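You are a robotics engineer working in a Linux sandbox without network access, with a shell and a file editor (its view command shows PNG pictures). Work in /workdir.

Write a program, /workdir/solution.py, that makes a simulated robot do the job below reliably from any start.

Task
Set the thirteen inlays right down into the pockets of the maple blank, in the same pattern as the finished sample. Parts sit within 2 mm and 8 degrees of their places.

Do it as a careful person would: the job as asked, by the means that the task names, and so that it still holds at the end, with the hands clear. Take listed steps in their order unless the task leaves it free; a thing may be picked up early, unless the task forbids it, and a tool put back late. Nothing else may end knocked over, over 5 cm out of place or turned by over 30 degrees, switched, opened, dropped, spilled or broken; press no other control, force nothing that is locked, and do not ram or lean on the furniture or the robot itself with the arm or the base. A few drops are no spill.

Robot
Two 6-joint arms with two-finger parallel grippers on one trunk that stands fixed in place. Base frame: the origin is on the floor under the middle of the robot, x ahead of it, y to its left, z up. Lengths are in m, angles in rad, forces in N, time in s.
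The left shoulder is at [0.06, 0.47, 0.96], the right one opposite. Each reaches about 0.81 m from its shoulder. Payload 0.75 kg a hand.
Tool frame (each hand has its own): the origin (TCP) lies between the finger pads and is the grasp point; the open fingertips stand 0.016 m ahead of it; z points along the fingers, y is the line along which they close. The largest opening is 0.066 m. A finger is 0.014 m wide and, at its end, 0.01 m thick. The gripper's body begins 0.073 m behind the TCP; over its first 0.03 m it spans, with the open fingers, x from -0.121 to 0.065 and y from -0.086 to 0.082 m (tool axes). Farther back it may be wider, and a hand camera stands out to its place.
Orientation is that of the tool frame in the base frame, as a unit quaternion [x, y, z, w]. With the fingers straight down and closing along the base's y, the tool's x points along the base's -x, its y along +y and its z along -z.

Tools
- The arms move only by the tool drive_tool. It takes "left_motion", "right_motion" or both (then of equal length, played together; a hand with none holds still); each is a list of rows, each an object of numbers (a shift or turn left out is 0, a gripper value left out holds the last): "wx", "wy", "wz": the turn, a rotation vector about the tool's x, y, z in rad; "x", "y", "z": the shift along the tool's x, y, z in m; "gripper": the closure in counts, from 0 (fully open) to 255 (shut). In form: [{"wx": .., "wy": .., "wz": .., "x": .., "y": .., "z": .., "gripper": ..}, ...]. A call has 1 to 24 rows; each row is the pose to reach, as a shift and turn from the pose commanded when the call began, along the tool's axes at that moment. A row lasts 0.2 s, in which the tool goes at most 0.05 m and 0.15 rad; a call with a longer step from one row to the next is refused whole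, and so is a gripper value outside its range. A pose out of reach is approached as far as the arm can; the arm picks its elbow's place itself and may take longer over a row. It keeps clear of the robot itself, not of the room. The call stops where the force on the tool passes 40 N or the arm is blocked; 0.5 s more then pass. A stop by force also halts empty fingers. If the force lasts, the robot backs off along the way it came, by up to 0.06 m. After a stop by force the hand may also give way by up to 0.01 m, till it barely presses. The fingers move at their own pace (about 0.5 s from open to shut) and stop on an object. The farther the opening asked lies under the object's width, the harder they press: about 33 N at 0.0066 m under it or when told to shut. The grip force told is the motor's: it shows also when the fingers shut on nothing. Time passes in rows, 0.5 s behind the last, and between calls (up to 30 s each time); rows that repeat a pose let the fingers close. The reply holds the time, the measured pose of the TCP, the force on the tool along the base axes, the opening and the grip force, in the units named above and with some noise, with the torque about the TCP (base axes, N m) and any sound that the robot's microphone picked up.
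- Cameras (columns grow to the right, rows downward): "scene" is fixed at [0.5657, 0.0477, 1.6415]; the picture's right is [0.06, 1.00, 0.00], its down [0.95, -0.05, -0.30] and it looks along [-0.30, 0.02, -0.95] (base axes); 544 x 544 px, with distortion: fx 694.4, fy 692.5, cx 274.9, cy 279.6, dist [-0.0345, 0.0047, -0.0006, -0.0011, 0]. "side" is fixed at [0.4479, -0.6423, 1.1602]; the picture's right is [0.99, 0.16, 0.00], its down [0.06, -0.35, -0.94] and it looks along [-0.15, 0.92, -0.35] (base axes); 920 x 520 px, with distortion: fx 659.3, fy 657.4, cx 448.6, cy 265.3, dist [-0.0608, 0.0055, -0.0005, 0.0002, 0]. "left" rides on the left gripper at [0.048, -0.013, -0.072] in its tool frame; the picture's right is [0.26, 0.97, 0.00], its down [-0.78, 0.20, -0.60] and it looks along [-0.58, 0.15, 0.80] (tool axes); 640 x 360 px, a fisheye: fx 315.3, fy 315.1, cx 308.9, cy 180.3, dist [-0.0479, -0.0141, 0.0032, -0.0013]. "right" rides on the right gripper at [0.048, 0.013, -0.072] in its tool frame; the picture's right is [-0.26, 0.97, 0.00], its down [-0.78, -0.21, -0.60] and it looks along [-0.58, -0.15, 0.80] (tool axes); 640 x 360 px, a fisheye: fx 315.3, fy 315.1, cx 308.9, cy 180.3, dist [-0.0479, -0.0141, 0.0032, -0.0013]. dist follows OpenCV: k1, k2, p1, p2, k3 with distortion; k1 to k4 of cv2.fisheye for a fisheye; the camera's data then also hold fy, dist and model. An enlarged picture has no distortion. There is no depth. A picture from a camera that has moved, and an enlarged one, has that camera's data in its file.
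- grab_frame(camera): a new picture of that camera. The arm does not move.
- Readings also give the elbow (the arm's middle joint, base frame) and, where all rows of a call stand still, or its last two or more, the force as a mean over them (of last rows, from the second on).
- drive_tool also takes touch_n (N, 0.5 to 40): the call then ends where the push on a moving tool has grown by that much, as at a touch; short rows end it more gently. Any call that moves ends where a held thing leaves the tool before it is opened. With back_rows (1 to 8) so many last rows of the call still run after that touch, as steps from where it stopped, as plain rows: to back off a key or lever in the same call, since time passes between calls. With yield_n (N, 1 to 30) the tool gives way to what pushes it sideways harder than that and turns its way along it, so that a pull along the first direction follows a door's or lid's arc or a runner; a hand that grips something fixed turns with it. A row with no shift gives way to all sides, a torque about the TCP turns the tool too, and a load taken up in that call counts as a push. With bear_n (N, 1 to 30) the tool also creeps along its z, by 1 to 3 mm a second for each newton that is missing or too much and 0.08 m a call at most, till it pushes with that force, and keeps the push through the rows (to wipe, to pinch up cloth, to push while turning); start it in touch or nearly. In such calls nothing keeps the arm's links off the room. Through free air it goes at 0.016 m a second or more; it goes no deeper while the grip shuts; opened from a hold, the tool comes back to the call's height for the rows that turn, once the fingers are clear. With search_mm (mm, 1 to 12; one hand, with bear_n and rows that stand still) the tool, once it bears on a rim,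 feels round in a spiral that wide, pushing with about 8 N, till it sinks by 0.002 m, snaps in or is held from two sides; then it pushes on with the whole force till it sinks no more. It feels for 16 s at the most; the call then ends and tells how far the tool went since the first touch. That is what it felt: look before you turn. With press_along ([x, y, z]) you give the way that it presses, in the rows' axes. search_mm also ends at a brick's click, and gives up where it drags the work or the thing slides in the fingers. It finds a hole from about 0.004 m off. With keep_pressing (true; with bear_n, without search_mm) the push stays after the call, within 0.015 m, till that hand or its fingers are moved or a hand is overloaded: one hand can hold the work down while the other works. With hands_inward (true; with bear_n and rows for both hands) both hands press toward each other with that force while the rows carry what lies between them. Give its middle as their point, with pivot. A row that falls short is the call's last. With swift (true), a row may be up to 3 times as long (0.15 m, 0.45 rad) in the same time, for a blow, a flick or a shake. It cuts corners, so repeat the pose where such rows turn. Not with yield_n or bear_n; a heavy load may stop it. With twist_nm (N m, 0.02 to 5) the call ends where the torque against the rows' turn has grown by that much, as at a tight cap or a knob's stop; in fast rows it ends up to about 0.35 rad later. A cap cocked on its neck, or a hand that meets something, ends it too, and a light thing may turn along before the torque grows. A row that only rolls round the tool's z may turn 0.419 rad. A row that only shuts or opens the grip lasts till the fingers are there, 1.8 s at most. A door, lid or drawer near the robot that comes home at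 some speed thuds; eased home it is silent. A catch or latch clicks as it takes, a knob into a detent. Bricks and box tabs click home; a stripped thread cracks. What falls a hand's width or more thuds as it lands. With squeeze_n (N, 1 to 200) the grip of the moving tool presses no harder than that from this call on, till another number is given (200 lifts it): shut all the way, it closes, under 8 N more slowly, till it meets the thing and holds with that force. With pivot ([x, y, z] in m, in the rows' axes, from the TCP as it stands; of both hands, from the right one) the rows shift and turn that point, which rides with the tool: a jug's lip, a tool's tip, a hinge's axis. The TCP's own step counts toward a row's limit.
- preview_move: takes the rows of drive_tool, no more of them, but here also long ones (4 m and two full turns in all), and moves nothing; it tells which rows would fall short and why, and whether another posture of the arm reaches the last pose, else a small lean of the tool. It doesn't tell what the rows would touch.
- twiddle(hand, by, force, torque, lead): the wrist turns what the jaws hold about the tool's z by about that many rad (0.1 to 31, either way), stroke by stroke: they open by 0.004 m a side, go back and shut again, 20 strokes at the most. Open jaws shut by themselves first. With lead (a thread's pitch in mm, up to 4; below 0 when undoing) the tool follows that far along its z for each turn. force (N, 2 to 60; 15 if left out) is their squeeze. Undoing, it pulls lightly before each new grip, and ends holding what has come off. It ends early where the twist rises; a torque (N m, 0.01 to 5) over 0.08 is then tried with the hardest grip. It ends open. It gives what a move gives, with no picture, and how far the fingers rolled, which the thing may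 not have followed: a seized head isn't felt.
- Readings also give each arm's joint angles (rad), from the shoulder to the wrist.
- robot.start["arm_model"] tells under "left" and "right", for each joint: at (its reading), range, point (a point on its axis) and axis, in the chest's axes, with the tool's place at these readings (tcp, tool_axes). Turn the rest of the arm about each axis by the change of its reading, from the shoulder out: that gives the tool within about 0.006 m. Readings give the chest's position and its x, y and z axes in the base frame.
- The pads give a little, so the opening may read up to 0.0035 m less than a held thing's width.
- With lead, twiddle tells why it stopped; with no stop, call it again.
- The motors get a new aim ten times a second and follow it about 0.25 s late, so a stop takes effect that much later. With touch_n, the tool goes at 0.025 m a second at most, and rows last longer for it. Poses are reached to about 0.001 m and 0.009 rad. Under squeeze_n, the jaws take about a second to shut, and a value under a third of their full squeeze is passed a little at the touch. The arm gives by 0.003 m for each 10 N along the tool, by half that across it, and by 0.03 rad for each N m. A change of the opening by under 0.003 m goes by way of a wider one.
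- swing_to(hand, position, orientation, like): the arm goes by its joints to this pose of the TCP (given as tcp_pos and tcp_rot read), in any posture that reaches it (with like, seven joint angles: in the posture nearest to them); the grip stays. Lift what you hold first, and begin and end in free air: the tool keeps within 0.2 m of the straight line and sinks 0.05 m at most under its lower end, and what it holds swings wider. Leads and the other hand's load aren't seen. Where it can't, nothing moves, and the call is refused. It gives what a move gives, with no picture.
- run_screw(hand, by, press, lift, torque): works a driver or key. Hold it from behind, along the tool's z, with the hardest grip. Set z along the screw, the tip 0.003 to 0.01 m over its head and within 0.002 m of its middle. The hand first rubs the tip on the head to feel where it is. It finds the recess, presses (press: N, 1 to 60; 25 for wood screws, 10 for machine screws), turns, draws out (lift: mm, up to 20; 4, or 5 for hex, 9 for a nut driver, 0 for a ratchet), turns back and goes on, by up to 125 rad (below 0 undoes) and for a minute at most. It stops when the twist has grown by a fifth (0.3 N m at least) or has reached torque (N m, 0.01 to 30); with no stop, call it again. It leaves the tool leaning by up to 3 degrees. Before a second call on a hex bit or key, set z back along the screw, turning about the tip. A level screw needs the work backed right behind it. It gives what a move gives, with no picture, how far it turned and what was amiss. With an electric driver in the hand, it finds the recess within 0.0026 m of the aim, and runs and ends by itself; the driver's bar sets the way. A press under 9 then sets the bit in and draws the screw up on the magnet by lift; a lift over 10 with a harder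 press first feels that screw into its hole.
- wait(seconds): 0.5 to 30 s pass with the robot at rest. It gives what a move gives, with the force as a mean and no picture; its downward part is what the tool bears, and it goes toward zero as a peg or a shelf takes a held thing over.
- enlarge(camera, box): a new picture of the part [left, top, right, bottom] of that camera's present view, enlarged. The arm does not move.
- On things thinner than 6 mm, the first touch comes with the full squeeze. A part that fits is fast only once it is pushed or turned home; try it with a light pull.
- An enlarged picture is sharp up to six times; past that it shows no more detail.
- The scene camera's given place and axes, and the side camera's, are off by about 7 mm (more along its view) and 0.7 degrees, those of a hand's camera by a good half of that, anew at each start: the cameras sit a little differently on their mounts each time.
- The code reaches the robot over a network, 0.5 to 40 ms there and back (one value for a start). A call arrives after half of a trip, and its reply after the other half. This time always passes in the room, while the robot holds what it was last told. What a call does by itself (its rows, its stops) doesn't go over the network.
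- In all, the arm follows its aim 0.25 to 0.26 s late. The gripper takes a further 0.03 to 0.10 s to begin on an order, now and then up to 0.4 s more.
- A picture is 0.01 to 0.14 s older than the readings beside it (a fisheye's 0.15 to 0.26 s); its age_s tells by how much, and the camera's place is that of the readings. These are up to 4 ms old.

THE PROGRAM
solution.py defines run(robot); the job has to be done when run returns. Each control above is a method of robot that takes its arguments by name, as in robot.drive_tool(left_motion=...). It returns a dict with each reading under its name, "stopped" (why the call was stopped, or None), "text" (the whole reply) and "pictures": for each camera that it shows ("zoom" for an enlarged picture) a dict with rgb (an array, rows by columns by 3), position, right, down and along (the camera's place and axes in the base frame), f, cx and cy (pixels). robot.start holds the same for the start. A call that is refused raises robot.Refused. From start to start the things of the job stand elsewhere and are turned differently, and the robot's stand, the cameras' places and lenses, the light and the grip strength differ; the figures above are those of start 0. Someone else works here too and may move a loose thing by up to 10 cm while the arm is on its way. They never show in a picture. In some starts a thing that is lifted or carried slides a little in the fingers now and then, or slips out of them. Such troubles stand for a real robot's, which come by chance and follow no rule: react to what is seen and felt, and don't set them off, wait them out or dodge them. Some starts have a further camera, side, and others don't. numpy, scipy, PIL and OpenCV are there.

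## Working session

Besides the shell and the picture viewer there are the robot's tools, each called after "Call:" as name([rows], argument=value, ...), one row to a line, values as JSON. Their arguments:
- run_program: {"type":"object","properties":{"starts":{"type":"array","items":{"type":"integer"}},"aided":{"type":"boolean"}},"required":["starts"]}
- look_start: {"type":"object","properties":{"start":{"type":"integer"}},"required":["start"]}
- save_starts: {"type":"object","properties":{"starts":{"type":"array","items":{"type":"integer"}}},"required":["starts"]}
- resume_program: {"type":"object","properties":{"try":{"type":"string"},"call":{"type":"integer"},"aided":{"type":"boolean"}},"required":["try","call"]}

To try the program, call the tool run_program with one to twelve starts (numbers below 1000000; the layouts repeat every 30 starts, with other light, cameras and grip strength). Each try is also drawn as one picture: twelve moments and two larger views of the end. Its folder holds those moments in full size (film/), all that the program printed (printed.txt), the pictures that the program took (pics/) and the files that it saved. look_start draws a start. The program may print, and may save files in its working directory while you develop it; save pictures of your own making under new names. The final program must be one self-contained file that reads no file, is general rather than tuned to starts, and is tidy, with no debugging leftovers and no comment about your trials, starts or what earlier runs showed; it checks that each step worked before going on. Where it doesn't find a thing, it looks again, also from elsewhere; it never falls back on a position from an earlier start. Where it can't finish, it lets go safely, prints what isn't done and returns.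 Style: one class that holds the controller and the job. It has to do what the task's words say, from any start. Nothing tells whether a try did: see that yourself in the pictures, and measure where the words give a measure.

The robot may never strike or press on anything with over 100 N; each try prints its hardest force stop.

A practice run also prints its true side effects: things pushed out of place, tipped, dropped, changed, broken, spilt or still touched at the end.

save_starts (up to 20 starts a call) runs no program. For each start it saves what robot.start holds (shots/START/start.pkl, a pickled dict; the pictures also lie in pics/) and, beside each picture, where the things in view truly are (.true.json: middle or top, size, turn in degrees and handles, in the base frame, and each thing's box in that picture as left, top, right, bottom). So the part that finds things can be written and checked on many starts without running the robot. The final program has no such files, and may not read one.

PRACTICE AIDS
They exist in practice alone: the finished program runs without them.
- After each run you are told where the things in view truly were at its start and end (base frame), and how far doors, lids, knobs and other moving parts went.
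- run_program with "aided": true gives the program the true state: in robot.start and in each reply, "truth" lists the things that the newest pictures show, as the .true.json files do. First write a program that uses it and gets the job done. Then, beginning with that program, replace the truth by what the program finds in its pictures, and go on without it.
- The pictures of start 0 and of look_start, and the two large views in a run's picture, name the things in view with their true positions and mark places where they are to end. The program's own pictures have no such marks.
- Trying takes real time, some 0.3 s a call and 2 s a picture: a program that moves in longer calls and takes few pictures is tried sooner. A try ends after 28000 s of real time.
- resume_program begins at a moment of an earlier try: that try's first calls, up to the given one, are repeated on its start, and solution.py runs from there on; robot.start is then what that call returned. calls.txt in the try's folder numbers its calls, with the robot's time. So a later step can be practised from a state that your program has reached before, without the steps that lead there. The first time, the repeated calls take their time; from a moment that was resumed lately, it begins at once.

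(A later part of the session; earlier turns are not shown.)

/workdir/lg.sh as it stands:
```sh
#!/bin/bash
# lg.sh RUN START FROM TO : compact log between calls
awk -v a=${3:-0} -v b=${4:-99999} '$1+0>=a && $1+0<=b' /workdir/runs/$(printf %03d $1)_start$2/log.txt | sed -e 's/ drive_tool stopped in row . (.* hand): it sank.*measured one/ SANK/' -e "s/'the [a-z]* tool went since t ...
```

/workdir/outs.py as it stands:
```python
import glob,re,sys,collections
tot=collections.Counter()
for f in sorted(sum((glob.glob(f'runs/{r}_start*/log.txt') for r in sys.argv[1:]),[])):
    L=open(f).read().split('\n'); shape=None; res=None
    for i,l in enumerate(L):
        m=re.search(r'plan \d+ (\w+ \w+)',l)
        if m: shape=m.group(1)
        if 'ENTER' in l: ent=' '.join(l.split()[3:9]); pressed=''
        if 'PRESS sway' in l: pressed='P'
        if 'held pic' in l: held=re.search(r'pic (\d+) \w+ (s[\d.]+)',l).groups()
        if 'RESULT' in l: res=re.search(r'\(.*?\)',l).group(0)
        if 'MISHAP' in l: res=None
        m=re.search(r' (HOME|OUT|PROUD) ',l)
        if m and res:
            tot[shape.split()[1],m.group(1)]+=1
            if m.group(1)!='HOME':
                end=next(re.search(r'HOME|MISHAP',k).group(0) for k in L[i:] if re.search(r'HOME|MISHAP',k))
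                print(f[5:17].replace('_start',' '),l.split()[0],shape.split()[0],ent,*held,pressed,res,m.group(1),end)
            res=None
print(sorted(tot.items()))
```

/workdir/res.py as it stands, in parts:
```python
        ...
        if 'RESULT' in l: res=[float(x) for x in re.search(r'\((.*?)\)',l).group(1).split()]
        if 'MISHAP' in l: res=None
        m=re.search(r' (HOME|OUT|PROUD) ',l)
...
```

Call:
run_program(starts=[314,307,298,303,308,310,322,294,295,296,211,223])

```text
start 314: the program ran to its end; ended at 2295 s after 1063 calls; force stops 0; side effects: none; picture: runs/029_start314/film.png
truly, at the start (base frame, m): red arrow inlay middle [0.524, 0.126, 0.753], turned -100.0 degrees; black dot inlay middle [0.479, 0.1, 0.753], turned 87.0 degrees; teal bar inlay middle [0.559, -0.049, 0.744], turned 172.0 degrees; purple diamond inlay middle [0.481, -0.056, 0.753], turned 101.0 degrees; black bar inlay middle [0.43, 0.22, 0.746], turned 27.0 degrees; red dot inlay middle [0.524, 0.074, 0.753], turned 92.0 degrees; teal lozenge inlay middle [0.423, 0.114, 0.746], turned -155.0 degrees; red dot inlay middle [0.485, -0.163, 0.746], turned 77.0 degrees; black bar inlay middle [0.422, -0.155, 0.746], turned -36.0 degrees; purple diamond inlay middle [0.442, 0.168, 0.748], turned -100.0 degrees; teal bar inlay middle [0.525, 0.022, 0.753], turned -9.0 degrees; black dot inlay middle [0.48, -0.004, 0.753], turned 88.0 degrees; red arrow inlay middle [0.499, 0.215, 0.753], turned -42.0 degrees; green cue tip middle [0.462, 0.319, 0.761], turned -90.0 degrees; felt-topped inlay board middle [0.503, 0.048, 0.743], turned -89.0 degrees; white ferrule middle [0.51, 0.319, 0.759], turned -90.0 degrees
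truly, at the end (base frame, m): 
A104 dot 11
M113 the black dot does not sit in its pocket
M139 the fingers did not close on the black dot as they should
A179 diamond 9
M196 the purple diamond does not sit in its pocket
A374 dot 5
M385 the red dot does not sit in its pocket
M426 the fingers did not close on the red dot as they should
M451 the fingers did not close on the red dot as they should
M470 the fingers did not close on the red dot as they should
M489 the fingers did not close on the red dot as they should
M522 the fingers did not close on the red dot as they should
M544 the fingers did not close on the red dot as they should
M570 the fingers did not close on the red dot as they should
A640 dot 1
M648 the black dot does not sit in its pocket
A694 diamond 3
M712 the purple diamond does not sit in its pocket
M887 the fingers did not close on the red dot as they should
M928 the red dot is not where it was seen
All thirteen inlays are set.

start 307: the program ran to its end; ended at 3433 s after 1617 calls; force stops 0; side effects: none; picture: runs/029_start307/film.png
truly, at the start (base frame, m): red arrow inlay middle [0.523, 0.063, 0.753], turned -101.0 degrees; black dot inlay middle [0.492, 0.046, 0.753], turned 133.0 degrees; teal bar inlay middle [0.527, -0.112, 0.753], turned -134.0 degrees; purple diamond inlay middle [0.478, -0.119, 0.753], turned 100.0 degrees; black bar inlay middle [0.425, 0.175, 0.746], turned -95.0 degrees; red dot inlay middle [0.523, 0.011, 0.753], turned 91.0 degrees; teal lozenge inlay middle [0.421, -0.008, 0.746], turned -57.0 degrees; red dot inlay middle [0.523, -0.145, 0.753], turned 82.0 degrees; black bar inlay middle [0.437, -0.214, 0.746], turned -160.0 degrees; purple diamond inlay middle [0.418, 0.069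, 0.746], turned -48.0 degrees; teal bar inlay middle [0.523, -0.041, 0.753], turned -10.0 degrees; black dot inlay middle [0.445, -0.069, 0.746], turned -86.0 degrees; red arrow inlay middle [0.523, 0.115, 0.753], turned -86.0 degrees; green cue tip middle [0.462, 0.269, 0.761], turned -90.0 degrees; blue cue tip middle [0.462, 0.323, 0.761], turned -90.0 degrees; white ferrule middle [0.51, 0.269, 0.759], turned -90.0 degrees
truly, at the end (base frame, m): red arrow inlay middle [0.604, -0.154, 0.789], turned -90.0 degrees; black dot inlay middle [0.599, 0.102, 0.794], turned 150.0 degrees; teal bar inlay middle [0.604, -0.111, 0.789], turned -90.0 degrees; purple diamond inlay middle [0.604, -0.086, 0.789], turned 90.0 degrees; black bar inlay middle [0.604, 0.032, 0.789], turned -90.0 degrees; red dot inlay middle [0.604, -0.044, 0.789], turned 78.0 degrees; teal lozenge inlay middle [0.604, -0.015, 0.789], turned -90.0 degrees; red dot inlay middle [0.604, 0.014, 0.789], turned 12.0 degrees; black bar inlay middle [0.604, -0.061, 0.789], turned 90.0 degrees; purple diamond inlay middle [0.604, 0.057, 0.789], turned -90.0 degrees; teal bar inlay middle [0.603, 0.082, 0.789], turned 90.0 degrees; black dot inlay middle [0.604, -0.128, 0.789], turned 120.0 degrees; red arrow inlay middle [0.603, 0.125, 0.789], turned 90.0 degrees; black cue tip middle [0.462, 0.377, 0.761], turned -90.0 degrees; brown cue tip middle [0.462, 0.431, 0.761], turned -90.0 degrees; blue cue tip middle [0.462, 0.323, 0.761], turned -90.0 degrees
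M204 the teal bar does not sit in its pocket
A296 dot 5
M320 the red dot does not sit in its pocket
N332 4
M504 the teal bar does not sit in its pocket
M594 the fingers did not close on the red arrow as they should
M685 the teal bar does not go into its pocket
M811 the red dot is not under the hand
A842 dot 7
M851 the red dot does not sit in its pocket
M1149 the purple diamond does not sit in its pocket
M1233 the fingers did not close on the red arrow as they should
A1316 dot 11
M1343 the teal bar does not sit in its pocket
M1444 the teal bar does not sit in its pocket
M1531 the teal bar sits badly in the fingers
All thirteen inlays are set.

start 298: the program ran to its end; ended at 3472 s after 1663 calls; force stops 0; side effects: none; picture: runs/029_start298/film.png
truly, at the start (base frame, m): red arrow inlay middle [0.517, 0.023, 0.753], turned -35.0 degrees; black dot inlay middle [0.454, 0.005, 0.753], turned 84.0 degrees; teal bar inlay middle [0.5, -0.146, 0.753], turned -94.0 degrees; purple diamond inlay middle [0.431, -0.177, 0.753], turned -48.0 degrees; black bar inlay middle [0.447, 0.126, 0.753], turned -71.0 degrees; red dot inlay middle [0.498, -0.023, 0.753], turned 89.0 degrees; teal lozenge inlay middle [0.445, -0.063, 0.753], turned -173.0 degrees; red dot inlay middle [0.546, -0.208, 0.746], turned -18.0 degrees; black bar inlay middle [0.521, -0.264, 0.746], turned -119.0 degrees; purple diamond inlay middle [0.455, 0.057, 0.753], turned 94.0 degrees; teal bar inlay middle [0.496, -0.075, 0.753], turned -12.0 degrees; black dot inlay middle [0.438, -0.114, 0.753], turned 16.0 degrees; red arrow inlay middle [0.531, 0.129, 0.746], turned 130.0 degrees; green cue tip middle [0.462, 0.219, 0.761], turned -90.0 degrees; felt-topped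 inlay board middle [0.475, -0.048, 0.743], turned -92.0 degrees; blue cue tip middle [0.462, 0.273, 0.761], turned -90.0 degrees
truly, at the end (base frame, m): red arrow inlay middle [0.602, -0.203, 0.789], turned -90.0 degrees; black dot inlay middle [0.602, -0.177, 0.789], turned -176.0 degrees; teal bar inlay middle [0.602, -0.16, 0.789], turned -90.0 degrees; purple diamond inlay middle [0.602, -0.135, 0.789], turned -90.0 degrees; black bar inlay middle [0.602, -0.017, 0.789], turned -90.0 degrees; red dot inlay middle [0.602, -0.093, 0.789], turned 155.0 degrees; teal lozenge inlay middle [0.602, -0.064, 0.789], turned 91.0 degrees; red dot inlay middle [0.662, -0.073, 0.746], turned 75.0 degrees; black bar inlay middle [0.602, -0.11, 0.789], turned 90.0 degrees; purple diamond inlay middle [0.602, 0.008, 0.789], turned 90.0 degrees; teal bar inlay middle [0.602, 0.033, 0.789], turned 90.0 degrees; black dot inlay middle [0.654, -0.183, 0.746], turned 1.0 degrees; red arrow inlay middle [0.602, 0.076, 0.789], turned 90.0 degrees; brown cue tip middle [0.462, 0.381, 0.761], turned -90.0 degrees; black cue tip middle [0.462, 0.327, 0.761], turned -90.0 degrees; blue cue tip middle [0.462, 0.273, 0.761], turned -90.0 degrees
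A63 arrow 0
A124 dot 5
M133 the red dot does not sit in its pocket
M169 the fingers did not close on the red dot as they should
M195 the fingers did not close on the red dot as they should
N207 4
M274 the black dot is not under the hand
A302 dot 1
M312 the black dot does not sit in its pocket
M341 the fingers did not close on the black dot as they should
M354 the black dot is not where it was seen
A493 dot 11
M502 the black dot does not sit in its pocket
M517 the black dot is not under the hand
A697 dot 7
M706 the red dot does not sit in its pocket
M745 the fingers did not close on the red dot as they should
M757 the red dot cannot be reached
M797 the black dot is not where it was seen
M840 the red dot is not where it was seen
M852 the red dot cannot be reached
M866 the black dot is not where it was seen
M906 the red dot cannot be reached
M920 the black dot is not where it was seen
M932 the red dot cannot be reached
M975 the red dot is not where it was seen
M989 the red dot is not where it was seen
M1003 the black dot is not where it was seen
M1015 the red dot cannot be reached
M1027 the red dot cannot be reached
M1068 the black dot is not where it was seen
M1080 the red dot cannot be reached
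M1092 the red dot cannot be reached
N1135 12
M1144 the left arm stopped: stopped in row 3 (left hand): the held thing left the tool; the commanded pose is now the measured one
M1158 the red dot is not where it was seen
M1227 the red dot is not where it was seen
M1241 the black dot is not where it was seen
M1283 the black dot is not where it was seen
M1297 the black dot is not where it was seen
M1342 the red dot is not where it was seen
M1356 the red dot is not where it was seen
M1396 the red dot is not where it was seen
M1410 the black dot is not where it was seen
M1424 the red dot is not where it was seen
M1438 the red dot is not where it was seen
M1452 the black dot is not where it was seen
M1492 the black dot is not where it was seen
M1506 the black dot is not where it was seen
M1549 the red dot is not where it was seen
M1563 the black dot is not where it was seen
M1637 the red dot is not where it was seen
Not set: red dot (pocket 8 from the right), black dot (pocket 12 from the right)

start 303: the program ran to its end; ended at 1725 s after 826 calls; force stops 0; side effects: none; picture: runs/029_start303/film.png
truly, at the start (base frame, m): red arrow inlay middle [0.533, 0.115, 0.753], turned -102.0 degrees; black dot inlay middle [0.448, 0.035, 0.746], turned 171.0 degrees; teal bar inlay middle [0.531, -0.041, 0.753], turned 2.0 degrees; purple diamond inlay middle [0.485, -0.066, 0.753], turned 99.0 degrees; black bar inlay middle [0.489, 0.194, 0.753], turned -7.0 degrees; red dot inlay middle [0.517, 0.076, 0.753], turned -131.0 degrees; teal lozenge inlay middle [0.487, 0.038, 0.753], turned -83.0 degrees; red dot inlay middle [0.509, -0.112, 0.753], turned 122.0 degrees; black bar inlay middle [0.437, -0.067, 0.746], turned -70.0 degrees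; purple diamond inlay middle [0.488, 0.142, 0.753], turned 95.0 degrees; teal bar inlay middle [0.531, 0.011, 0.753], turned -11.0 degrees; black dot inlay middle [0.476, -0.019, 0.753], turned -50.0 degrees; red arrow inlay middle [0.549, 0.166, 0.753], turned -112.0 degrees; green cue tip middle [0.462, 0.319, 0.761], turned -90.0 degrees; felt-topped inlay board middle [0.51, 0.038, 0.743], turned -91.0 degrees; white ferrule middle [0.51, 0.319, 0.759], turned -90.0 degrees
truly, at the end (base frame, m): red arrow inlay middle [0.599, -0.107, 0.789], turned -91.0 degrees; black dot inlay middle [0.603, 0.146, 0.789], turned -151.0 degrees; teal bar inlay middle [0.599, -0.064, 0.789], turned 89.0 degrees; purple diamond inlay middle [0.599, -0.038, 0.789], turned 89.0 degrees; black bar inlay middle [0.602, 0.079, 0.789], turned -91.0 degrees; red dot inlay middle [0.601, 0.062, 0.789], turned -178.0 degrees; teal lozenge inlay middle [0.6, 0.033, 0.789], turned -91.0 degrees; red dot inlay middle [0.6, 0.004, 0.789], turned 14.0 degrees; black bar inlay middle [0.6, -0.014, 0.789], turned -91.0 degrees; purple diamond inlay middle [0.602, 0.104, 0.789], turned 89.0 degrees; teal bar inlay middle [0.602, 0.129, 0.789], turned -91.0 degrees; black dot inlay middle [0.599, -0.081, 0.789], turned -136.0 degrees; red arrow inlay middle [0.603, 0.172, 0.789], turned 89.0 degrees; green cue tip middle [0.462, 0.319, 0.761], turned -90.0 degrees; white ferrule middle [0.51, 0.373, 0.759], turned -90.0 degrees; white ferrule middle [0.51, 0.319, 0.759], turned -90.0 degrees
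A108 bar 2
A143 dot 1
M152 the black dot does not sit in its pocket
M174 the black dot is not under the hand
A324 dot 11
M333 the black dot does not sit in its pocket
A441 dot 5
M452 the red dot does not sit in its pocket
A615 dot 7
M624 the red dot does not sit in its pocket
M758 the teal bar does not sit in its pocket
All thirteen inlays are set.

start 308: the program ran to its end; ended at 1712 s after 783 calls; force stops 0; side effects: none; picture: runs/029_start308/film.png
truly, at the start (base frame, m): red arrow inlay middle [0.545, 0.031, 0.753], turned 10.0 degrees; black dot inlay middle [0.491, -0.04, 0.753], turned 87.0 degrees; teal bar inlay middle [0.539, -0.169, 0.753], turned 4.0 degrees; purple diamond inlay middle [0.489, -0.18, 0.753], turned 23.0 degrees; black bar inlay middle [0.416, 0.034, 0.746], turned 38.0 degrees; red dot inlay middle [0.536, -0.065, 0.753], turned 92.0 degrees; teal lozenge inlay middle [0.431, -0.032, 0.746], turned -82.0 degrees; red dot inlay middle [0.54, -0.221, 0.753], turned 83.0 degrees; black bar inlay middle [0.438, -0.241, 0.746], turned -76.0 degrees; purple diamond inlay middle [0.476, 0.13, 0.746], turned 100.0 degrees; teal bar inlay middle [0.538, -0.117, 0.753], turned -9.0 degrees; black dot inlay middle [0.493, -0.144, 0.753], turned 88.0 degrees; red arrow inlay middle [0.529, 0.105, 0.747], turned 139.0 degrees; green cue tip middle [0.462, 0.219, 0.761], turned -90.0 degrees; blue cue tip middle [0.462, 0.273, 0.761], turned -90.0 degrees; white ferrule middle [0.51, 0.219, 0.759], turned -90.0 degrees
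truly, at the end (base frame, m): red arrow inlay middle [0.604, -0.204, 0.789], turned -91.0 degrees; black dot inlay middle [0.61, 0.049, 0.789], turned 164.0 degrees; teal bar inlay middle [0.605, -0.161, 0.789], turned -92.0 degrees; purple diamond inlay middle [0.605, -0.136, 0.789], turned 89.0 degrees; black bar inlay middle [0.608, -0.018, 0.789], turned -91.0 degrees; red dot inlay middle [0.608, -0.035, 0.789], turned 70.0 degrees; teal lozenge inlay middle [0.607, -0.065, 0.789], turned -91.0 degrees; red dot inlay middle [0.606, -0.094, 0.789], turned 89.0 degrees; black bar inlay middle [0.606, -0.111, 0.789], turned 89.0 degrees; purple diamond inlay middle [0.609, 0.007, 0.789], turned 89.0 degrees; teal bar inlay middle [0.61, 0.032, 0.789], turned 89.0 degrees; black dot inlay middle [0.604, -0.178, 0.789], turned 26.0 degrees; red arrow inlay middle [0.61, 0.075, 0.789], turned 88.0 degrees; brown cue tip middle [0.462, 0.381, 0.761], turned -90.0 degrees; black cue tip middle [0.462, 0.327, 0.761], turned -90.0 degrees; blue cue tip middle [0.462, 0.273, 0.761], turned -90.0 degrees
M298 the black bar sits badly in the fingers
A358 dot 7
M367 the red dot does not sit in its pocket
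M390 the fingers did not close on the red dot as they should
M421 the right arm stopped: stopped in row 24 (right hand): the held thing left the tool; the commanded pose is now the measured one
A551 dot 11
M560 the black dot does not sit in its pocket
M599 the fingers did not close on the black dot as they should
M619 the left arm stopped: stopped in row 1 (left hand): the held thing left the tool; the commanded pose is now the measured one
All thirteen inlays are set.

start 310: the program ran to its end; ended at 2107 s after 956 calls; force stops 0; side effects: none; picture: runs/029_start310/film.png
truly, at the start (base frame, m): red arrow inlay middle [0.508, 0.103, 0.753], turned -101.0 degrees; black dot inlay middle [0.457, 0.09, 0.753], turned -103.0 degrees; teal bar inlay middle [0.507, -0.053, 0.753], turned 3.0 degrees; purple diamond inlay middle [0.462, -0.079, 0.753], turned 100.0 degrees; black bar inlay middle [0.49, 0.224, 0.746], turned -77.0 degrees; red dot inlay middle [0.508, 0.051, 0.753], turned 91.0 degrees; teal lozenge inlay middle [0.436, 0.028, 0.751], turned -54.0 degrees; red dot inlay middle [0.518, -0.125, 0.753], turned 85.0 degrees; black bar inlay middle [0.434, -0.133, 0.75], turned 91.0 degrees; purple diamond inlay middle [0.464, 0.129, 0.753], turned 96.0 degrees; teal bar inlay middle [0.508, -0.001, 0.753], turned -10.0 degrees; black dot inlay middle [0.462, -0.027, 0.753], turned 87.0 degrees; red arrow inlay middle [0.509, 0.155, 0.753], turned -86.0 degrees; felt-topped inlay board middle [0.486, 0.025, 0.743], turned -90.0 degrees; pocketed maple blank middle [0.603, 0.035, 0.764], turned -90.0 degrees; green cue tip middle [0.462, 0.319, 0.761], turned -90.0 degrees
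truly, at the end (base frame, m): red arrow inlay middle [0.608, -0.103, 0.789], turned -89.0 degrees; black dot inlay middle [0.604, 0.15, 0.789], turned -123.0 degrees; teal bar inlay middle [0.607, -0.06, 0.789], turned -89.0 degrees; purple diamond inlay middle [0.607, -0.034, 0.789], turned 91.0 degrees; black bar inlay middle [0.605, 0.083, 0.789], turned -89.0 degrees; red dot inlay middle [0.605, 0.066, 0.789], turned -166.0 degrees; teal lozenge inlay middle [0.606, 0.037, 0.789], turned 90.0 degrees; red dot inlay middle [0.606, 0.008, 0.789], turned 51.0 degrees; black bar inlay middle [0.607, -0.009, 0.789], turned -89.0 degrees; purple diamond inlay middle [0.605, 0.108, 0.789], turned 91.0 degrees; teal bar inlay middle [0.604, 0.133, 0.789], turned -89.0 degrees; black dot inlay middle [0.608, -0.077, 0.789], turned 31.0 degrees; red arrow inlay middle [0.604, 0.177, 0.789], turned 91.0 degrees; black cue tip middle [0.462, 0.427, 0.761], turned -90.0 degrees; blue cue tip middle [0.462, 0.373, 0.761], turned -90.0 degrees; green cue tip middle [0.462, 0.319, 0.761], turned -90.0 degrees
A128 dot 1
M137 the black dot does not sit in its pocket
M175 the fingers did not close on the black dot as they should
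N189 0
A285 bar 4
M294 the black bar does not sit in its pocket
A413 dot 11
M422 the black dot does not sit in its pocket
M454 the fingers did not close on the black dot as they should
A589 dot 5
M601 the red dot does not sit in its pocket
M624 the left arm stopped: stopped in row 3 (left hand): the held thing left the tool; the commanded pose is now the measured one
A739 dot 7
M757 the red dot does not sit in its pocket
N769 8
M798 the left arm stopped: stopped in row 4 (left hand): the held thing left the tool; the commanded pose is now the measured one
All thirteen inlays are set.

start 322: the program ran to its end; ended at 4077 s after 2287 calls; force stops 0; side effects: none; picture: runs/029_start322/film.png
truly, at the start (base frame, m): red arrow inlay middle [0.505, 0.112, 0.753], turned -103.0 degrees; black dot inlay middle [0.469, 0.124, 0.753], turned 116.0 degrees; teal bar inlay middle [0.5, -0.044, 0.753], turned 1.0 degrees; purple diamond inlay middle [0.447, -0.09, 0.753], turned 117.0 degrees; black bar inlay middle [0.409, 0.216, 0.746], turned 31.0 degrees; red dot inlay middle [0.503, 0.06, 0.753], turned 89.0 degrees; teal lozenge inlay middle [0.457, 0.036, 0.753], turned -84.0 degrees; red dot inlay middle [0.548, -0.139, 0.746], turned 9.0 degrees; black bar inlay middle [0.433, -0.152, 0.75], turned -31.0 degrees; purple diamond inlay middle [0.489, 0.159, 0.753], turned -25.0 degrees; teal bar inlay middle [0.516, -0.009, 0.753], turned -118.0 degrees; black dot inlay middle [0.456, -0.016, 0.753], turned 85.0 degrees; red arrow inlay middle [0.513, 0.206, 0.753], turned -139.0 degrees; green cue tip middle [0.462, 0.319, 0.761], turned -90.0 degrees; felt-topped inlay board middle [0.48, 0.035, 0.743], turned -92.0 degrees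; white ferrule middle [0.51, 0.319, 0.759], turned -90.0 degrees
truly, at the end (base frame, m): red arrow inlay middle [0.67, -0.122, 0.789], turned -96.0 degrees; black dot inlay middle [0.697, 0.13, 0.789], turned 49.0 degrees; teal bar inlay middle [0.674, -0.079, 0.789], turned -96.0 degrees; purple diamond inlay middle [0.677, -0.054, 0.789], turned 84.0 degrees; black bar inlay middle [0.69, 0.063, 0.789], turned -96.0 degrees; red dot inlay middle [0.681, -0.012, 0.789], turned 37.0 degrees; teal lozenge inlay middle [0.492, 0.0, 0.753], turned -71.0 degrees; red dot inlay middle [0.687, 0.046, 0.792], turned 50.0 degrees; black bar inlay middle [0.68, -0.029, 0.789], turned 84.0 degrees; purple diamond inlay middle [0.465, 0.038, 0.753], turned -49.0 degrees; teal bar inlay middle [0.695, 0.112, 0.789], turned -96.0 degrees; black dot inlay middle [0.672, -0.096, 0.789], turned 146.0 degrees; red arrow inlay middle [0.699, 0.156, 0.789], turned 84.0 degrees; black cue tip middle [0.462, 0.427, 0.761], turned -90.0 degrees; blue cue tip middle [0.462, 0.373, 0.761], turned -90.0 degrees; brown cue tip middle [0.462, 0.481, 0.761], turned -90.0 degrees
 now the measured one
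M1186 the red dot cannot be reached
M1201 the red dot cannot be reached
M1245 the fingers did not close on the black bar as they should
M1272 the left arm stopped: stopped in row 4 (left hand): the held thing left the tool; the commanded pose is now the measured one
M1311 the fingers did not close on the red dot as they should
N1326 6
M1342 the left arm stopped: stopped in row 3 (left hand): the held thing left the tool; the commanded pose is now the measured one
M1363 the teal lozenge is not under the hand
M1412 the fingers did not close on the red dot as they should
M1427 the red dot cannot be reached
M1464 the fingers did not close on the black bar as they should
M1483 the black bar is not under the hand
N1502 9
M1534 the fingers did not close on the black bar as they should
M1549 the red dot cannot be reached
M1576 the fingers did not close on the black bar as they should
M1591 the red dot cannot be reached
M1606 the red dot cannot be reached
M1621 the red dot cannot be reached
M1647 the fingers did not close on the black bar as they should
M1677 the fingers did not close on the red dot as they should
M1692 the red dot cannot be reached
M1731 the fingers did not close on the red dot as they should
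M1746 the red dot cannot be reached
M1775 the fingers did not close on the black bar as they should
M1790 the red dot cannot be reached
M1807 the black bar cannot be reached
M1824 the black bar cannot be reached
M1839 the black bar cannot be reached
M1854 the teal lozenge cannot be reached
M1896 no hand can look there
M1908 no hand can look there
M1928 the black bar is not under the hand
M1970 no hand can look there
M1985 no hand gets at the blank there
M1997 no hand can look there
M2006 no hand can look there
M2015 no hand can look there
M2059 no hand gets at the blank there
M2071 no hand can look there
M2080 no hand can look there
M2089 no hand can look there
M2101 no hand gets at the blank there
M2126 the purple diamond sits badly in the fingers
M2187 the black bar is not under the hand
M2204 the black bar is not where it was seen
M2216 no hand can look there
M2230 the black bar is not where it was seen
M2242 no hand can look there
M2251 no hand can look there
M2260 no hand can look there
M2269 no hand can look there
M2278 no hand can look there
M2287 no hand can look there
Not set: teal lozenge (pocket 7 from the right), red dot (pocket 8 from the right), black bar (pocket 9 from the right), purple diamond (pocket 10 from the right)

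start 294: the program ran to its end; ended at 4054 s after 1899 calls; force stops 0; side effects: none; picture: runs/029_start294/film.png
truly, at the start (base frame, m): red arrow inlay middle [0.553, 0.016, 0.747], turned -73.0 degrees; black dot inlay middle [0.472, -0.002, 0.753], turned 86.0 degrees; teal bar inlay middle [0.516, -0.132, 0.753], turned 3.0 degrees; purple diamond inlay middle [0.459, -0.168, 0.753], turned 55.0 degrees; black bar inlay middle [0.424, 0.078, 0.746], turned -104.0 degrees; red dot inlay middle [0.503, -0.007, 0.753], turned 89.0 degrees; teal lozenge inlay middle [0.472, -0.054, 0.753], turned -82.0 degrees; red dot inlay middle [0.53, -0.168, 0.753], turned 160.0 degrees; black bar inlay middle [0.409, -0.247, 0.746], turned 0.0 degrees; purple diamond inlay middle [0.439, 0.037, 0.748], turned 99.0 degrees; teal bar inlay middle [0.517, -0.08, 0.753], turned -10.0 degrees; black dot inlay middle [0.471, -0.106, 0.753], turned 87.0 degrees; red arrow inlay middle [0.491, 0.098, 0.753], turned -162.0 degrees; green cue tip middle [0.462, 0.219, 0.761], turned -90.0 degrees; blue cue tip middle [0.462, 0.273, 0.761], turned -90.0 degrees; white ferrule middle [0.51, 0.219, 0.759], turned -90.0 degrees
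truly, at the end (base frame, m): red arrow inlay middle [0.545, -0.233, 0.789], turned -107.0 degrees; black dot inlay middle [0.839, -0.044, 0.746], turned -13.0 degrees; teal bar inlay middle [0.558, -0.191, 0.789], turned -107.0 degrees; purple diamond inlay middle [0.565, -0.167, 0.789], turned 73.0 degrees; black bar inlay middle [0.6, -0.055, 0.789], turned -107.0 degrees; red dot inlay middle [0.595, -0.071, 0.789], turned -41.0 degrees; teal lozenge inlay middle [0.586, -0.099, 0.789], turned -108.0 degrees; red dot inlay middle [0.577, -0.127, 0.789], turned -72.0 degrees; black bar inlay middle [0.572, -0.143, 0.789], turned 73.0 degrees; purple diamond inlay middle [0.607, -0.031, 0.789], turned -107.0 degrees; teal bar inlay middle [0.614, -0.007, 0.789], turned 73.0 degrees; black dot inlay middle [0.552, -0.207, 0.789], turned 42.0 degrees; red arrow inlay middle [0.627, 0.034, 0.789], turned 73.0 degrees; brown cue tip middle [0.462, 0.381, 0.761], turned -90.0 degrees; black cue tip middle [0.462, 0.327, 0.761], turned -90.0 degrees; blue cue tip middle [0.462, 0.273, 0.761], turned -90.0 degrees
M121 the red dot is not where it was seen
A147 dot 5
M165 the red dot does not sit in its pocket
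N177 4
A355 dot 11
M385 the black dot does not sit in its pocket
N397 12
M439 the fingers did not close on the black dot as they should
M461 the fingers did not close on the black dot as they should
M495 the fingers did not close on the black dot as they should
M518 the fingers did not close on the black dot as they should
M553 the fingers did not close on the black dot as they should
M585 the fingers did not close on the black dot as they should
M622 the fingers did not close on the black dot as they should
M650 the fingers did not close on the black dot as they should
M673 the fingers did not close on the black dot as they should
M693 the fingers did not close on the black dot as they should
M719 the fingers did not close on the black dot as they should
M736 the black dot is not under the hand
M774 the fingers did not close on the black dot as they should
M800 the fingers did not close on the black dot as they should
M822 the fingers did not close on the black dot as they should
M856 the fingers did not close on the black dot as they should
M897 the fingers did not close on the black dot as they should
M909 the black dot cannot be reached
M921 the black dot cannot be reached
M933 the black dot cannot be reached
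A1062 dot 1
M1072 the black dot does not sit in its pocket
M1149 the black bar cannot be reached
M1189 the black bar is not where it was seen
M1232 the black bar is not where it was seen
A1306 dot 7
M1314 the red dot does not sit in its pocket
N1328 6
M1401 the fingers did not close on the black dot as they should
M1415 the black dot is not where it was seen
M1465 the right arm stopped: stopped in row 15 (right hand): the held thing left the tool; the commanded pose is now the measured one
M1472 the red dot does not sit in its pocket
M1632 the black dot is not where it was seen
M1696 the black dot is not where it was seen
M1831 the black dot is not under the hand
M1845 the black dot is not where it was seen
Not set: black dot (pocket 12 from the right)

start 295: the program ran to its end; ended at 1380 s after 627 calls; force stops 0; side effects: none; picture: runs/029_start295/film.png
truly, at the start (base frame, m): red arrow inlay middle [0.471, -0.029, 0.753], turned -99.0 degrees; black dot inlay middle [0.427, -0.056, 0.753], turned 88.0 degrees; teal bar inlay middle [0.476, -0.185, 0.753], turned 5.0 degrees; purple diamond inlay middle [0.374, -0.242, 0.746], turned -109.0 degrees; black bar inlay middle [0.366, 0.087, 0.746], turned 39.0 degrees; red dot inlay middle [0.473, -0.081, 0.753], turned 93.0 degrees; teal lozenge inlay middle [0.428, -0.108, 0.753], turned -80.0 degrees; red dot inlay middle [0.509, -0.222, 0.746], turned -88.0 degrees; black bar inlay middle [0.437, -0.313, 0.746], turned -69.0 degrees; purple diamond inlay middle [0.408, -0.002, 0.753], turned -110.0 degrees; teal bar inlay middle [0.474, -0.133, 0.753], turned -8.0 degrees; black dot inlay middle [0.421, -0.177, 0.753], turned -70.0 degrees; red arrow inlay middle [0.481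, 0.077, 0.753], turned -54.0 degrees; green cue tip middle [0.412, 0.169, 0.761], turned -90.0 degrees; felt-topped inlay board middle [0.451, -0.108, 0.743], turned -88.0 degrees; white ferrule middle [0.46, 0.169, 0.759], turned -90.0 degrees
truly, at the end (base frame, m): red arrow inlay middle [0.553, -0.255, 0.789], turned -90.0 degrees; black dot inlay middle [0.553, -0.229, 0.789], turned -140.0 degrees; teal bar inlay middle [0.553, -0.211, 0.789], turned 90.0 degrees; purple diamond inlay middle [0.553, -0.187, 0.789], turned -90.0 degrees; black bar inlay middle [0.553, -0.069, 0.789], turned 90.0 degrees; red dot inlay middle [0.553, -0.086, 0.789], turned 43.0 degrees; teal lozenge inlay middle [0.553, -0.115, 0.789], turned -90.0 degrees; red dot inlay middle [0.553, -0.144, 0.789], turned -14.0 degrees; black bar inlay middle [0.553, -0.161, 0.789], turned -90.0 degrees; purple diamond inlay middle [0.553, -0.043, 0.789], turned -90.0 degrees; teal bar inlay middle [0.553, -0.019, 0.789], turned -90.0 degrees; black dot inlay middle [0.553, -0.001, 0.789], turned 122.0 degrees; red arrow inlay middle [0.553, 0.025, 0.789], turned 91.0 degrees; brown cue tip middle [0.412, 0.331, 0.761], turned -90.0 degrees; black cue tip middle [0.412, 0.277, 0.761], turned -90.0 degrees; white ferrule middle [0.46, 0.331, 0.759], turned -90.0 degrees
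A108 dot 1
M118 the black dot does not sit in its pocket
M138 the fingers did not close on the black dot as they should
A349 bar 10
M358 the teal bar does not sit in its pocket
A428 arrow 12
M443 the red arrow does not sit in its pocket
All thirteen inlays are set.

start 296: the program ran to its end; ended at 1946 s after 933 calls; force stops 0; side effects: none; picture: runs/029_start296/film.png
truly, at the start (base frame, m): red arrow inlay middle [0.39, 0.077, 0.753], turned -42.0 degrees; black dot inlay middle [0.341, 0.042, 0.753], turned 85.0 degrees; teal bar inlay middle [0.383, -0.089, 0.753], turned 2.0 degrees; purple diamond inlay middle [0.338, -0.114, 0.753], turned 99.0 degrees; black bar inlay middle [0.28, 0.1, 0.746], turned 144.0 degrees; red dot inlay middle [0.385, 0.015, 0.753], turned 90.0 degrees; teal lozenge inlay middle [0.34, -0.01, 0.753], turned -83.0 degrees; red dot inlay middle [0.354, -0.152, 0.753], turned -160.0 degrees; black bar inlay middle [0.295, -0.202, 0.746], turned -157.0 degrees; purple diamond inlay middle [0.277, 0.056, 0.746], turned 24.0 degrees; teal bar inlay middle [0.384, -0.037, 0.753], turned -11.0 degrees; black dot inlay middle [0.324, -0.052, 0.753], turned -117.0 degrees; red arrow inlay middle [0.378, 0.175, 0.752], turned -35.0 degrees; orange tip clamp middle [0.41, 0.269, 0.773], turned -90.0 degrees; white ferrule middle [0.36, 0.269, 0.759], turned -90.0 degrees; green cue tip middle [0.312, 0.269, 0.761], turned -90.0 degrees
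truly, at the end (base frame, m): red arrow inlay middle [0.453, -0.155, 0.789], turned -90.0 degrees; black dot inlay middle [0.453, 0.098, 0.789], turned -107.0 degrees; teal bar inlay middle [0.453, -0.112, 0.789], turned -90.0 degrees; purple diamond inlay middle [0.453, -0.086, 0.789], turned 90.0 degrees; black bar inlay middle [0.453, 0.031, 0.789], turned -90.0 degrees; red dot inlay middle [0.453, -0.044, 0.789], turned 161.0 degrees; teal lozenge inlay middle [0.453, -0.015, 0.789], turned -90.0 degrees; red dot inlay middle [0.453, 0.014, 0.789], turned 149.0 degrees; black bar inlay middle [0.453, -0.062, 0.789], turned 90.0 degrees; purple diamond inlay middle [0.453, 0.056, 0.789], turned 90.0 degrees; teal bar inlay middle [0.453, 0.081, 0.789], turned 90.0 degrees; black dot inlay middle [0.453, -0.129, 0.789], turned 132.0 degrees; red arrow inlay middle [0.522, 0.185, 0.746], turned 86.0 degrees; black cue tip middle [0.312, 0.377, 0.761], turned -90.0 degrees; brown cue tip middle [0.312, 0.431, 0.761], turned -90.0 degrees; blue cue tip middle [0.312, 0.323, 0.761], turned -90.0 degrees
M48 the red arrow is not where it was seen
A211 dot 5
M220 the red dot does not sit in its pocket
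A354 dot 11
M364 the black dot does not sit in its pocket
A453 dot 7
M462 the red dot does not sit in its pocket
N474 8
M607 the left arm stopped: stopped in row 24 (left hand): the held thing left the tool; the commanded pose is now the measured one
M630 the red arrow cannot be reached
M670 the red arrow cannot be reached
M710 the red arrow cannot be reached
M722 the red arrow cannot be reached
M762 the red arrow cannot be reached
M773 the red arrow cannot be reached
M812 the red arrow cannot be reached
M823 the red arrow cannot be reached
Not set: red arrow (pocket 13 from the right)

start 211: the program ran to its end; ended at 1561 s after 736 calls; force stops 0; side effects: none; picture: runs/029_start211/film.png
truly, at the start (base frame, m): red arrow inlay middle [0.473, 0.113, 0.753], turned -101.0 degrees; black dot inlay middle [0.428, 0.087, 0.753], turned 86.0 degrees; teal bar inlay middle [0.477, -0.066, 0.753], turned -95.0 degrees; purple diamond inlay middle [0.428, -0.069, 0.753], turned 100.0 degrees; black bar inlay middle [0.381, 0.236, 0.746], turned 95.0 degrees; red dot inlay middle [0.473, 0.061, 0.753], turned 91.0 degrees; teal lozenge inlay middle [0.381, 0.008, 0.746], turned 118.0 degrees; red dot inlay middle [0.49, -0.14, 0.753], turned -156.0 degrees; black bar inlay middle [0.392, -0.106, 0.746], turned 171.0 degrees; purple diamond inlay middle [0.428, 0.139, 0.753], turned 96.0 degrees; teal bar inlay middle [0.473, 0.009, 0.753], turned -10.0 degrees; black dot inlay middle [0.428, -0.017, 0.753], turned 87.0 degrees; red arrow inlay middle [0.467, 0.206, 0.753], turned -162.0 degrees; felt-topped inlay board middle [0.451, 0.035, 0.743], turned -90.0 degrees; green cue tip middle [0.412, 0.319, 0.761], turned -90.0 degrees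; orange tip clamp middle [0.51, 0.319, 0.773], turned -90.0 degrees
truly, at the end (base frame, m): red arrow inlay middle [0.552, -0.105, 0.789], turned -90.0 degrees; black dot inlay middle [0.553, 0.148, 0.789], turned -26.0 degrees; teal bar inlay middle [0.552, -0.062, 0.789], turned -90.0 degrees; purple diamond inlay middle [0.552, -0.037, 0.789], turned 90.0 degrees; black bar inlay middle [0.553, 0.081, 0.789], turned -91.0 degrees; red dot inlay middle [0.552, 0.063, 0.789], turned -13.0 degrees; teal lozenge inlay middle [0.552, 0.035, 0.789], turned 90.0 degrees; red dot inlay middle [0.552, 0.005, 0.789], turned -141.0 degrees; black bar inlay middle [0.552, -0.012, 0.789], turned 90.0 degrees; purple diamond inlay middle [0.553, 0.106, 0.789], turned 90.0 degrees; teal bar inlay middle [0.553, 0.131, 0.789], turned 90.0 degrees; black dot inlay middle [0.552, -0.079, 0.789], turned 139.0 degrees; red arrow inlay middle [0.553, 0.174, 0.789], turned 90.0 degrees; blue cue tip middle [0.412, 0.373, 0.761], turned -90.0 degrees; black cue tip middle [0.412, 0.427, 0.761], turned -90.0 degrees; green cue tip middle [0.412, 0.319, 0.761], turned -90.0 degrees
A223 dot 5
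M234 the red dot does not sit in its pocket
M262 the red dot is not under the hand
N274 6
M319 the fingers did not close on the red dot as they should
N331 4
A560 dot 11
M570 the black dot does not sit in its pocket
M601 the fingers did not close on the black dot as they should
All thirteen inlays are set.

start 223: the program ran to its end; ended at 1475 s after 703 calls; force stops 1, the hardest at 40 N; side effects: none; picture: runs/029_start223/film.png
truly, at the start (base frame, m): red arrow inlay middle [0.474, -0.015, 0.753], turned -106.0 degrees; black dot inlay middle [0.427, -0.037, 0.753], turned 81.0 degrees; teal bar inlay middle [0.464, -0.194, 0.753], turned -82.0 degrees; purple diamond inlay middle [0.415, -0.207, 0.753], turned -56.0 degrees; black bar inlay middle [0.453, 0.135, 0.746], turned -129.0 degrees; red dot inlay middle [0.487, -0.064, 0.753], turned 112.0 degrees; teal lozenge inlay middle [0.423, -0.089, 0.753], turned -87.0 degrees; red dot inlay middle [0.47, -0.262, 0.753], turned 30.0 degrees; black bar inlay middle [0.362, -0.261, 0.746], turned 120.0 degrees; purple diamond inlay middle [0.408, 0.022, 0.751], turned -163.0 degrees; teal bar inlay middle [0.476, -0.107, 0.753], turned -29.0 degrees; black dot inlay middle [0.418, -0.141, 0.753], turned 82.0 degrees; red arrow inlay middle [0.475, 0.065, 0.753], turned -64.0 degrees; green cue tip middle [0.412, 0.219, 0.761], turned -90.0 degrees; white ferrule middle [0.46, 0.219, 0.759], turned -90.0 degrees; orange tip clamp middle [0.51, 0.219, 0.773], turned -90.0 degrees
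truly, at the end (base frame, m): red arrow inlay middle [0.553, -0.205, 0.789], turned -90.0 degrees; black dot inlay middle [0.553, 0.048, 0.789], turned 28.0 degrees; teal bar inlay middle [0.553, -0.161, 0.789], turned -90.0 degrees; purple diamond inlay middle [0.553, -0.137, 0.789], turned -90.0 degrees; black bar inlay middle [0.553, -0.112, 0.789], turned -90.0 degrees; red dot inlay middle [0.553, -0.036, 0.789], turned -148.0 degrees; teal lozenge inlay middle [0.554, -0.065, 0.789], turned -90.0 degrees; red dot inlay middle [0.553, -0.094, 0.789], turned 180.0 degrees; black bar inlay middle [0.554, -0.019, 0.789], turned 90.0 degrees; purple diamond inlay middle [0.554, 0.006, 0.789], turned -90.0 degrees; teal bar inlay middle [0.554, 0.031, 0.789], turned 90.0 degrees; black dot inlay middle [0.554, -0.179, 0.789], turned -134.0 degrees; red arrow inlay middle [0.554, 0.074, 0.789], turned 90.0 degrees; brown cue tip middle [0.412, 0.381, 0.761], turned -90.0 degrees; black cue tip middle [0.412, 0.327, 0.761], turned -90.0 degrees; blue cue tip middle [0.412, 0.273, 0.761], turned -90.0 degrees
A413 bar 8
M436 the black bar does not sit in its pocket
A518 dot 7
M527 the red dot does not sit in its pocket
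M552 the right arm stopped: stopped in row 1 (right hand): the force on the tool passed its limit at 40 N (the readings are from after the stop); the commanded pose is now the measured one
N564 6
All thirteen inlays are set.
```

```bash
cd /workdir; sed -i "s/        if 'MISHAP' in l: res=None/        if 'MISHAP' in l or 'ASKEW' in l: res=None/" outs.py res.py; python3 outs.py 029; python3 res.py 029 | grep -E 'dot|other|pressed'; ./lg.sh 29 307 1310 1620 | grep -E 'MISHAP|RESULT|ENTER|HOME|OUT|PROUD|PRESS|ASKEW|SLID|clearing' | cut -c1-140
```

```text
029 307 177 teal bar 2 right sl24 tilt8 wend0 57 s0.81 P (1.3 -0.9 2.3) PROUD MISHAP
029 307 486 teal bar 10 left sl39 tilt13 wend0 133 s0.88 P (1.5 1.0 1.5) OUT MISHAP
029 307 1017 teal bar 2 right sl25 tilt13 wend0 284 s0.79 P (1.6 1.3 2.7) PROUD HOME
029 307 1145 purple diamond 3 right sl24 tilt13 wend0 328 s0.82  (0.6 -0.5 1.6) OUT MISHAP
029 307 1440 teal bar 2 right sl43 tilt13 wend0 404 s0.59 P (1.5 0.4 1.5) OUT MISHAP
[(('arrow', 'HOME'), 25), (('bar', 'HOME'), 54), (('bar', 'OUT'), 2), (('bar', 'PROUD'), 2), (('diamond', 'HOME'), 24), (('diamond', 'OUT'), 1), (('dot', 'HOME'), 43), (('lozenge', 'HOME'), 15)]
dot 43 mean [ 0.03 -0.12  0.03] sd [0.38 0.43 0.85]
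  pressed 4.0 0
other 123 mean [ 0.15 -0.02  0.22] sd [0.47 0.45 0.78]
  pressed 24.0 4
1316 2786 ASKEW ('black', 'dot') 11 (-2.3 -1.1 5.2)
1320 2794 OUT 11 pic 373 s0.87 c1.00 n55 [-0.2 3.2 0.3 |-0.3 -1.4 0.2]
1322 2798 OUT 11 pic 374 s0.21 c0.90 n56 [-1.4 2.5 2.9 |-8.9 -1.7 0.1]
1324 2804 HOME 11 pic 375 s0.88 c1.00 n36 [0.1 0.8 -0.4 |-1.0 -0.8 -0.1]
1329 2814 HOME 0 pic 376 s0.93 c1.00 n39 [-0.2 -0.1 -0.1 |-0.7 -0.9 -0.3]
1329 2814 HOME 1 pic 376 s0.97 c1.00 n28 [-0.0 -0.0 -0.2 |-0.9 -1.1 0.0]
1329 2814 OUT 2 pic 376 s0.75 c1.00 n50 [-0.2 -0.4 1.5 |-2.6 9.0 1.5]
1331 2817 OUT 2 pic 377 s0.78 c1.00 n41 [-0.1 -0.4 0.8 |-0.6 7.5 1.0]
1333 2823 OUT 2 pic 378 s0.56 c0.98 n81 [-0.4 -0.0 3.4 |0.3 11.1 -3.2]
1335 2829 PROUD 2 pic 379 s0.84 c1.00 n57 [-0.4 -0.5 2.9 |0.5 15.4 0.2]
1340 2842 PRESS sway0.0
1341 2843 PRESSED 2 (-2.2 -0.5 3.1)
1343 2846 PROUD 2 pic 381 s0.83 c1.00 n39 [-0.1 0.5 -0.0 |-1.1 6.5 -1.7]
1343 2846 MISHAP the teal bar does not sit in its pocket
1352 2852 clearing bar (598.9 -119.5 794.5) t0 cost 1.0 right w22 slant 36 roll -0 t9
1357 2865 clearing bar (595.3 -117.4 795.1) t16 cost 0.5 right w8 slant 26 roll 1 t9
1357 2865 clearing bar (595.3 -117.4 795.1) t16 cost 0.5 right w8 slant 26 roll 1 t9
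1419 3010 ENTER bar 2 right sl41 tilt13 wend0 down36 pull11 aim (-1.5 0.0 0.0) F [-13. -1. 6.]
1420 3010 RESULT (-1.5 -3.0 2.5) tilt 1.0
1422 3012 held pic 400 True s0.75 c1.00 n82 SLID(0.43) [-3.3 -0.2 -0.2 |-0.6 -9.3 -0.3] o21.2
1424 3016 held pic 401 True s0.80 c1.00 n78 SLID(0.48) [0.2 -0.5 3.3 |0.1 8.6 0.8] o21.2
1425 3024 ENTER bar 2 right sl41 tilt13 wend0 down104 pull79 aim (-1.0 1.0 0.0) F [-6. 0. 5.]
1426 3024 RESULT (0.6 2.9 0.4) tilt 0.6
1431 3038 ENTER bar 2 right sl43 tilt13 wend0 down36 pull11 aim (-1.2 0.1 0.0) F [-1. -0. 1.]
1432 3038 RESULT (1.4 1.0 0.2) tilt 1.0
1434 3044 PRESS sway1.8
1435 3044 RESULT (1.5 0.4 1.5) tilt 1.2
1440 3056 OUT 2 pic 407 s0.43 c1.00 n69 [0.1 0.6 2.8 |-4.3 0.5 1.7]
1442 3062 OUT 2 pic 408 s0.62 c1.00 n51 [0.9 -1.8 2.7 |3.0 -0.2 3.7]
1444 3068 OUT 2 pic 409 s0.36 c1.00 n47 [0.3 0.9 1.7 |-2.2 0.2 2.8]
1444 3068 MISHAP the teal bar does not sit in its pocket
1453 3074 clearing bar (605.5 -121.4 791.9) t90 cost 4.1 right w22 slant 55 roll 7 t9
1456 3085 clearing bar (605.3 -121.9 792.0) t90 cost 3.8 right w22 slant 48 roll 0 t9
1456 3085 clearing bar (605.3 -121.9 792.0) t90 cost 2.9 right w22 slant 42 roll 0 t9
1456 3085 clearing dot (601.1 -135.5 789.5) t0 cost 0.8 right w12 slant 36 roll 0 t0
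1456 3085 clearing bar (605.3 -121.9 792.0) t90 cost 3.8 right w22 slant 48 roll 0 t9
1456 3085 clearing diamond (601.7 -93.5 789.5) t0 cost 0.4 right w15 slant 30 roll 0 t0
1456 3085 clearing bar (605.3 -121.9 792.0) t90 cost 3.8 right w22 slant 48 roll 0 t9
1517 3245 ENTER bar 2 right sl42 tilt13 wend0 down36 pull11 aim (-1.5 0.0 0.0) F [-14. -0. 7.]
1518 3245 RESULT (-2.0 -4.2 2.3) tilt 0.9
1525 3262 ENTER bar 2 right sl44 tilt13 wend0 down36 pull11 aim (-0.8 1.5 0.0) F [-8. 1. 5.]
1526 3262 RESULT (1.0 1.2 4.4) tilt 1.1
1528 3267 PRESS sway1.8
1529 3267 RESULT (2.0 0.1 4.6) tilt 1.5
1531 3269 held pic 433 True s0.79 c1.00 n77 SLID(0.47) [-1.1 0.2 -1.8 |-1.0 -18.0 -0.5] o21.1
1531 3269 MISHAP the teal bar sits badly in the fingers
1534 3276 held pic 434 True s0.75 c1.00 n89 SLID(0.43) [-2.0 -0.4 12.8 |0.4 -6.9 0.6] o21.1
1585 3376 ENTER bar 2 right sl42 tilt13 wend0 down36 pull11 aim (-1.5 0.0 0.0) F [-12. -0. 6.]
1586 3376 RESULT (-1.3 -1.9 2.9) tilt 0.7
1588 3382 PRESS sway1.8
1589 3382 RESULT (0.1 -1.1 0.2) tilt 1.4
1594 3392 HOME 2 pic 448 s0.94 c1.00 n38 [0.0 -0.1 0.3 |-0.3 -1.2 -0.1]
1596 3395 HOME 0 pic 449 s0.94 c1.00 n45 [-0.2 -0.1 0.1 |-0.7 -0.6 -0.7]
1596 3395 HOME 1 pic 449 s0.98 c1.00 n29 [-0.0 -0.1 -0.0 |-0.7 -0.8 -0.0]
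1596 3395 HOME 2 pic 449 s0.96 c1.00 n59 [-0.0 0.1 0.5 |-0.1 -1.0 -0.1]
1598 3398 HOME 3 pic 450 s0.95 c1.00 n54 [-0.2 0.1 -0.3 |-0.2 -0.3 -0.1]
1598 3398 HOME 4 pic 450 s0.96 c1.00 n36 [0.0 0.1 -0.1 |1.3 -0.0 0.4]
1598 3398 HOME 5 pic 450 s0.98 c1.00 n29 [-0.1 0.1 -0.4 |0.1 -1.3 0.0]
1600 3401 HOME 6 pic 451 s0.94 c1.00 n61 [-0.0 0.1 -0.1 |-0.1 -0.7 -0.3]
1605 3411 HOME 7 pic 452 s0.98 c1.00 n30 [-0.2 -0.2 -0.1 |-0.1 -1.0 0.0]
1605 3411 HOME 8 pic 452 s0.92 c1.00 n44 [-0.0 0.2 -0.1 |-0.5 0.8 0.1]
1605 3411 HOME 9 pic 452 s0.92 c1.00 n55 [-0.2 0.0 -0.1 |-0.2 -0.2 -0.2]
1607 3414 HOME 10 pic 453 s0.91 c1.00 n44 [-0.1 -0.1 -0.1 |0.5 -0.4 -0.0]
1607 3414 OUT 11 pic 453 s0.87 c1.00 n55 [-0.2 3.3 0.6 |-0.2 -1.5 0.2]
1607 3414 HOME 12 pic 453 s0.96 c1.00 n49 [-0.1 0.4 -0.2 |0.1 -1.2 0.3]
1609 3417 OUT 11 pic 454 s0.46 c1.00 n55 [-0.5 3.4 0.6 |-2.3 3.0 0.3]
1611 3421 OUT 11 pic 455 s0.15 c0.90 n56 [-1.3 2.3 3.3 |-8.7 -2.5 -0.3]
1613 3426 HOME 11 pic 456 s0.91 c1.00 n37 [0.1 0.8 -0.5 |-1.1 -0.5 0.3]
```

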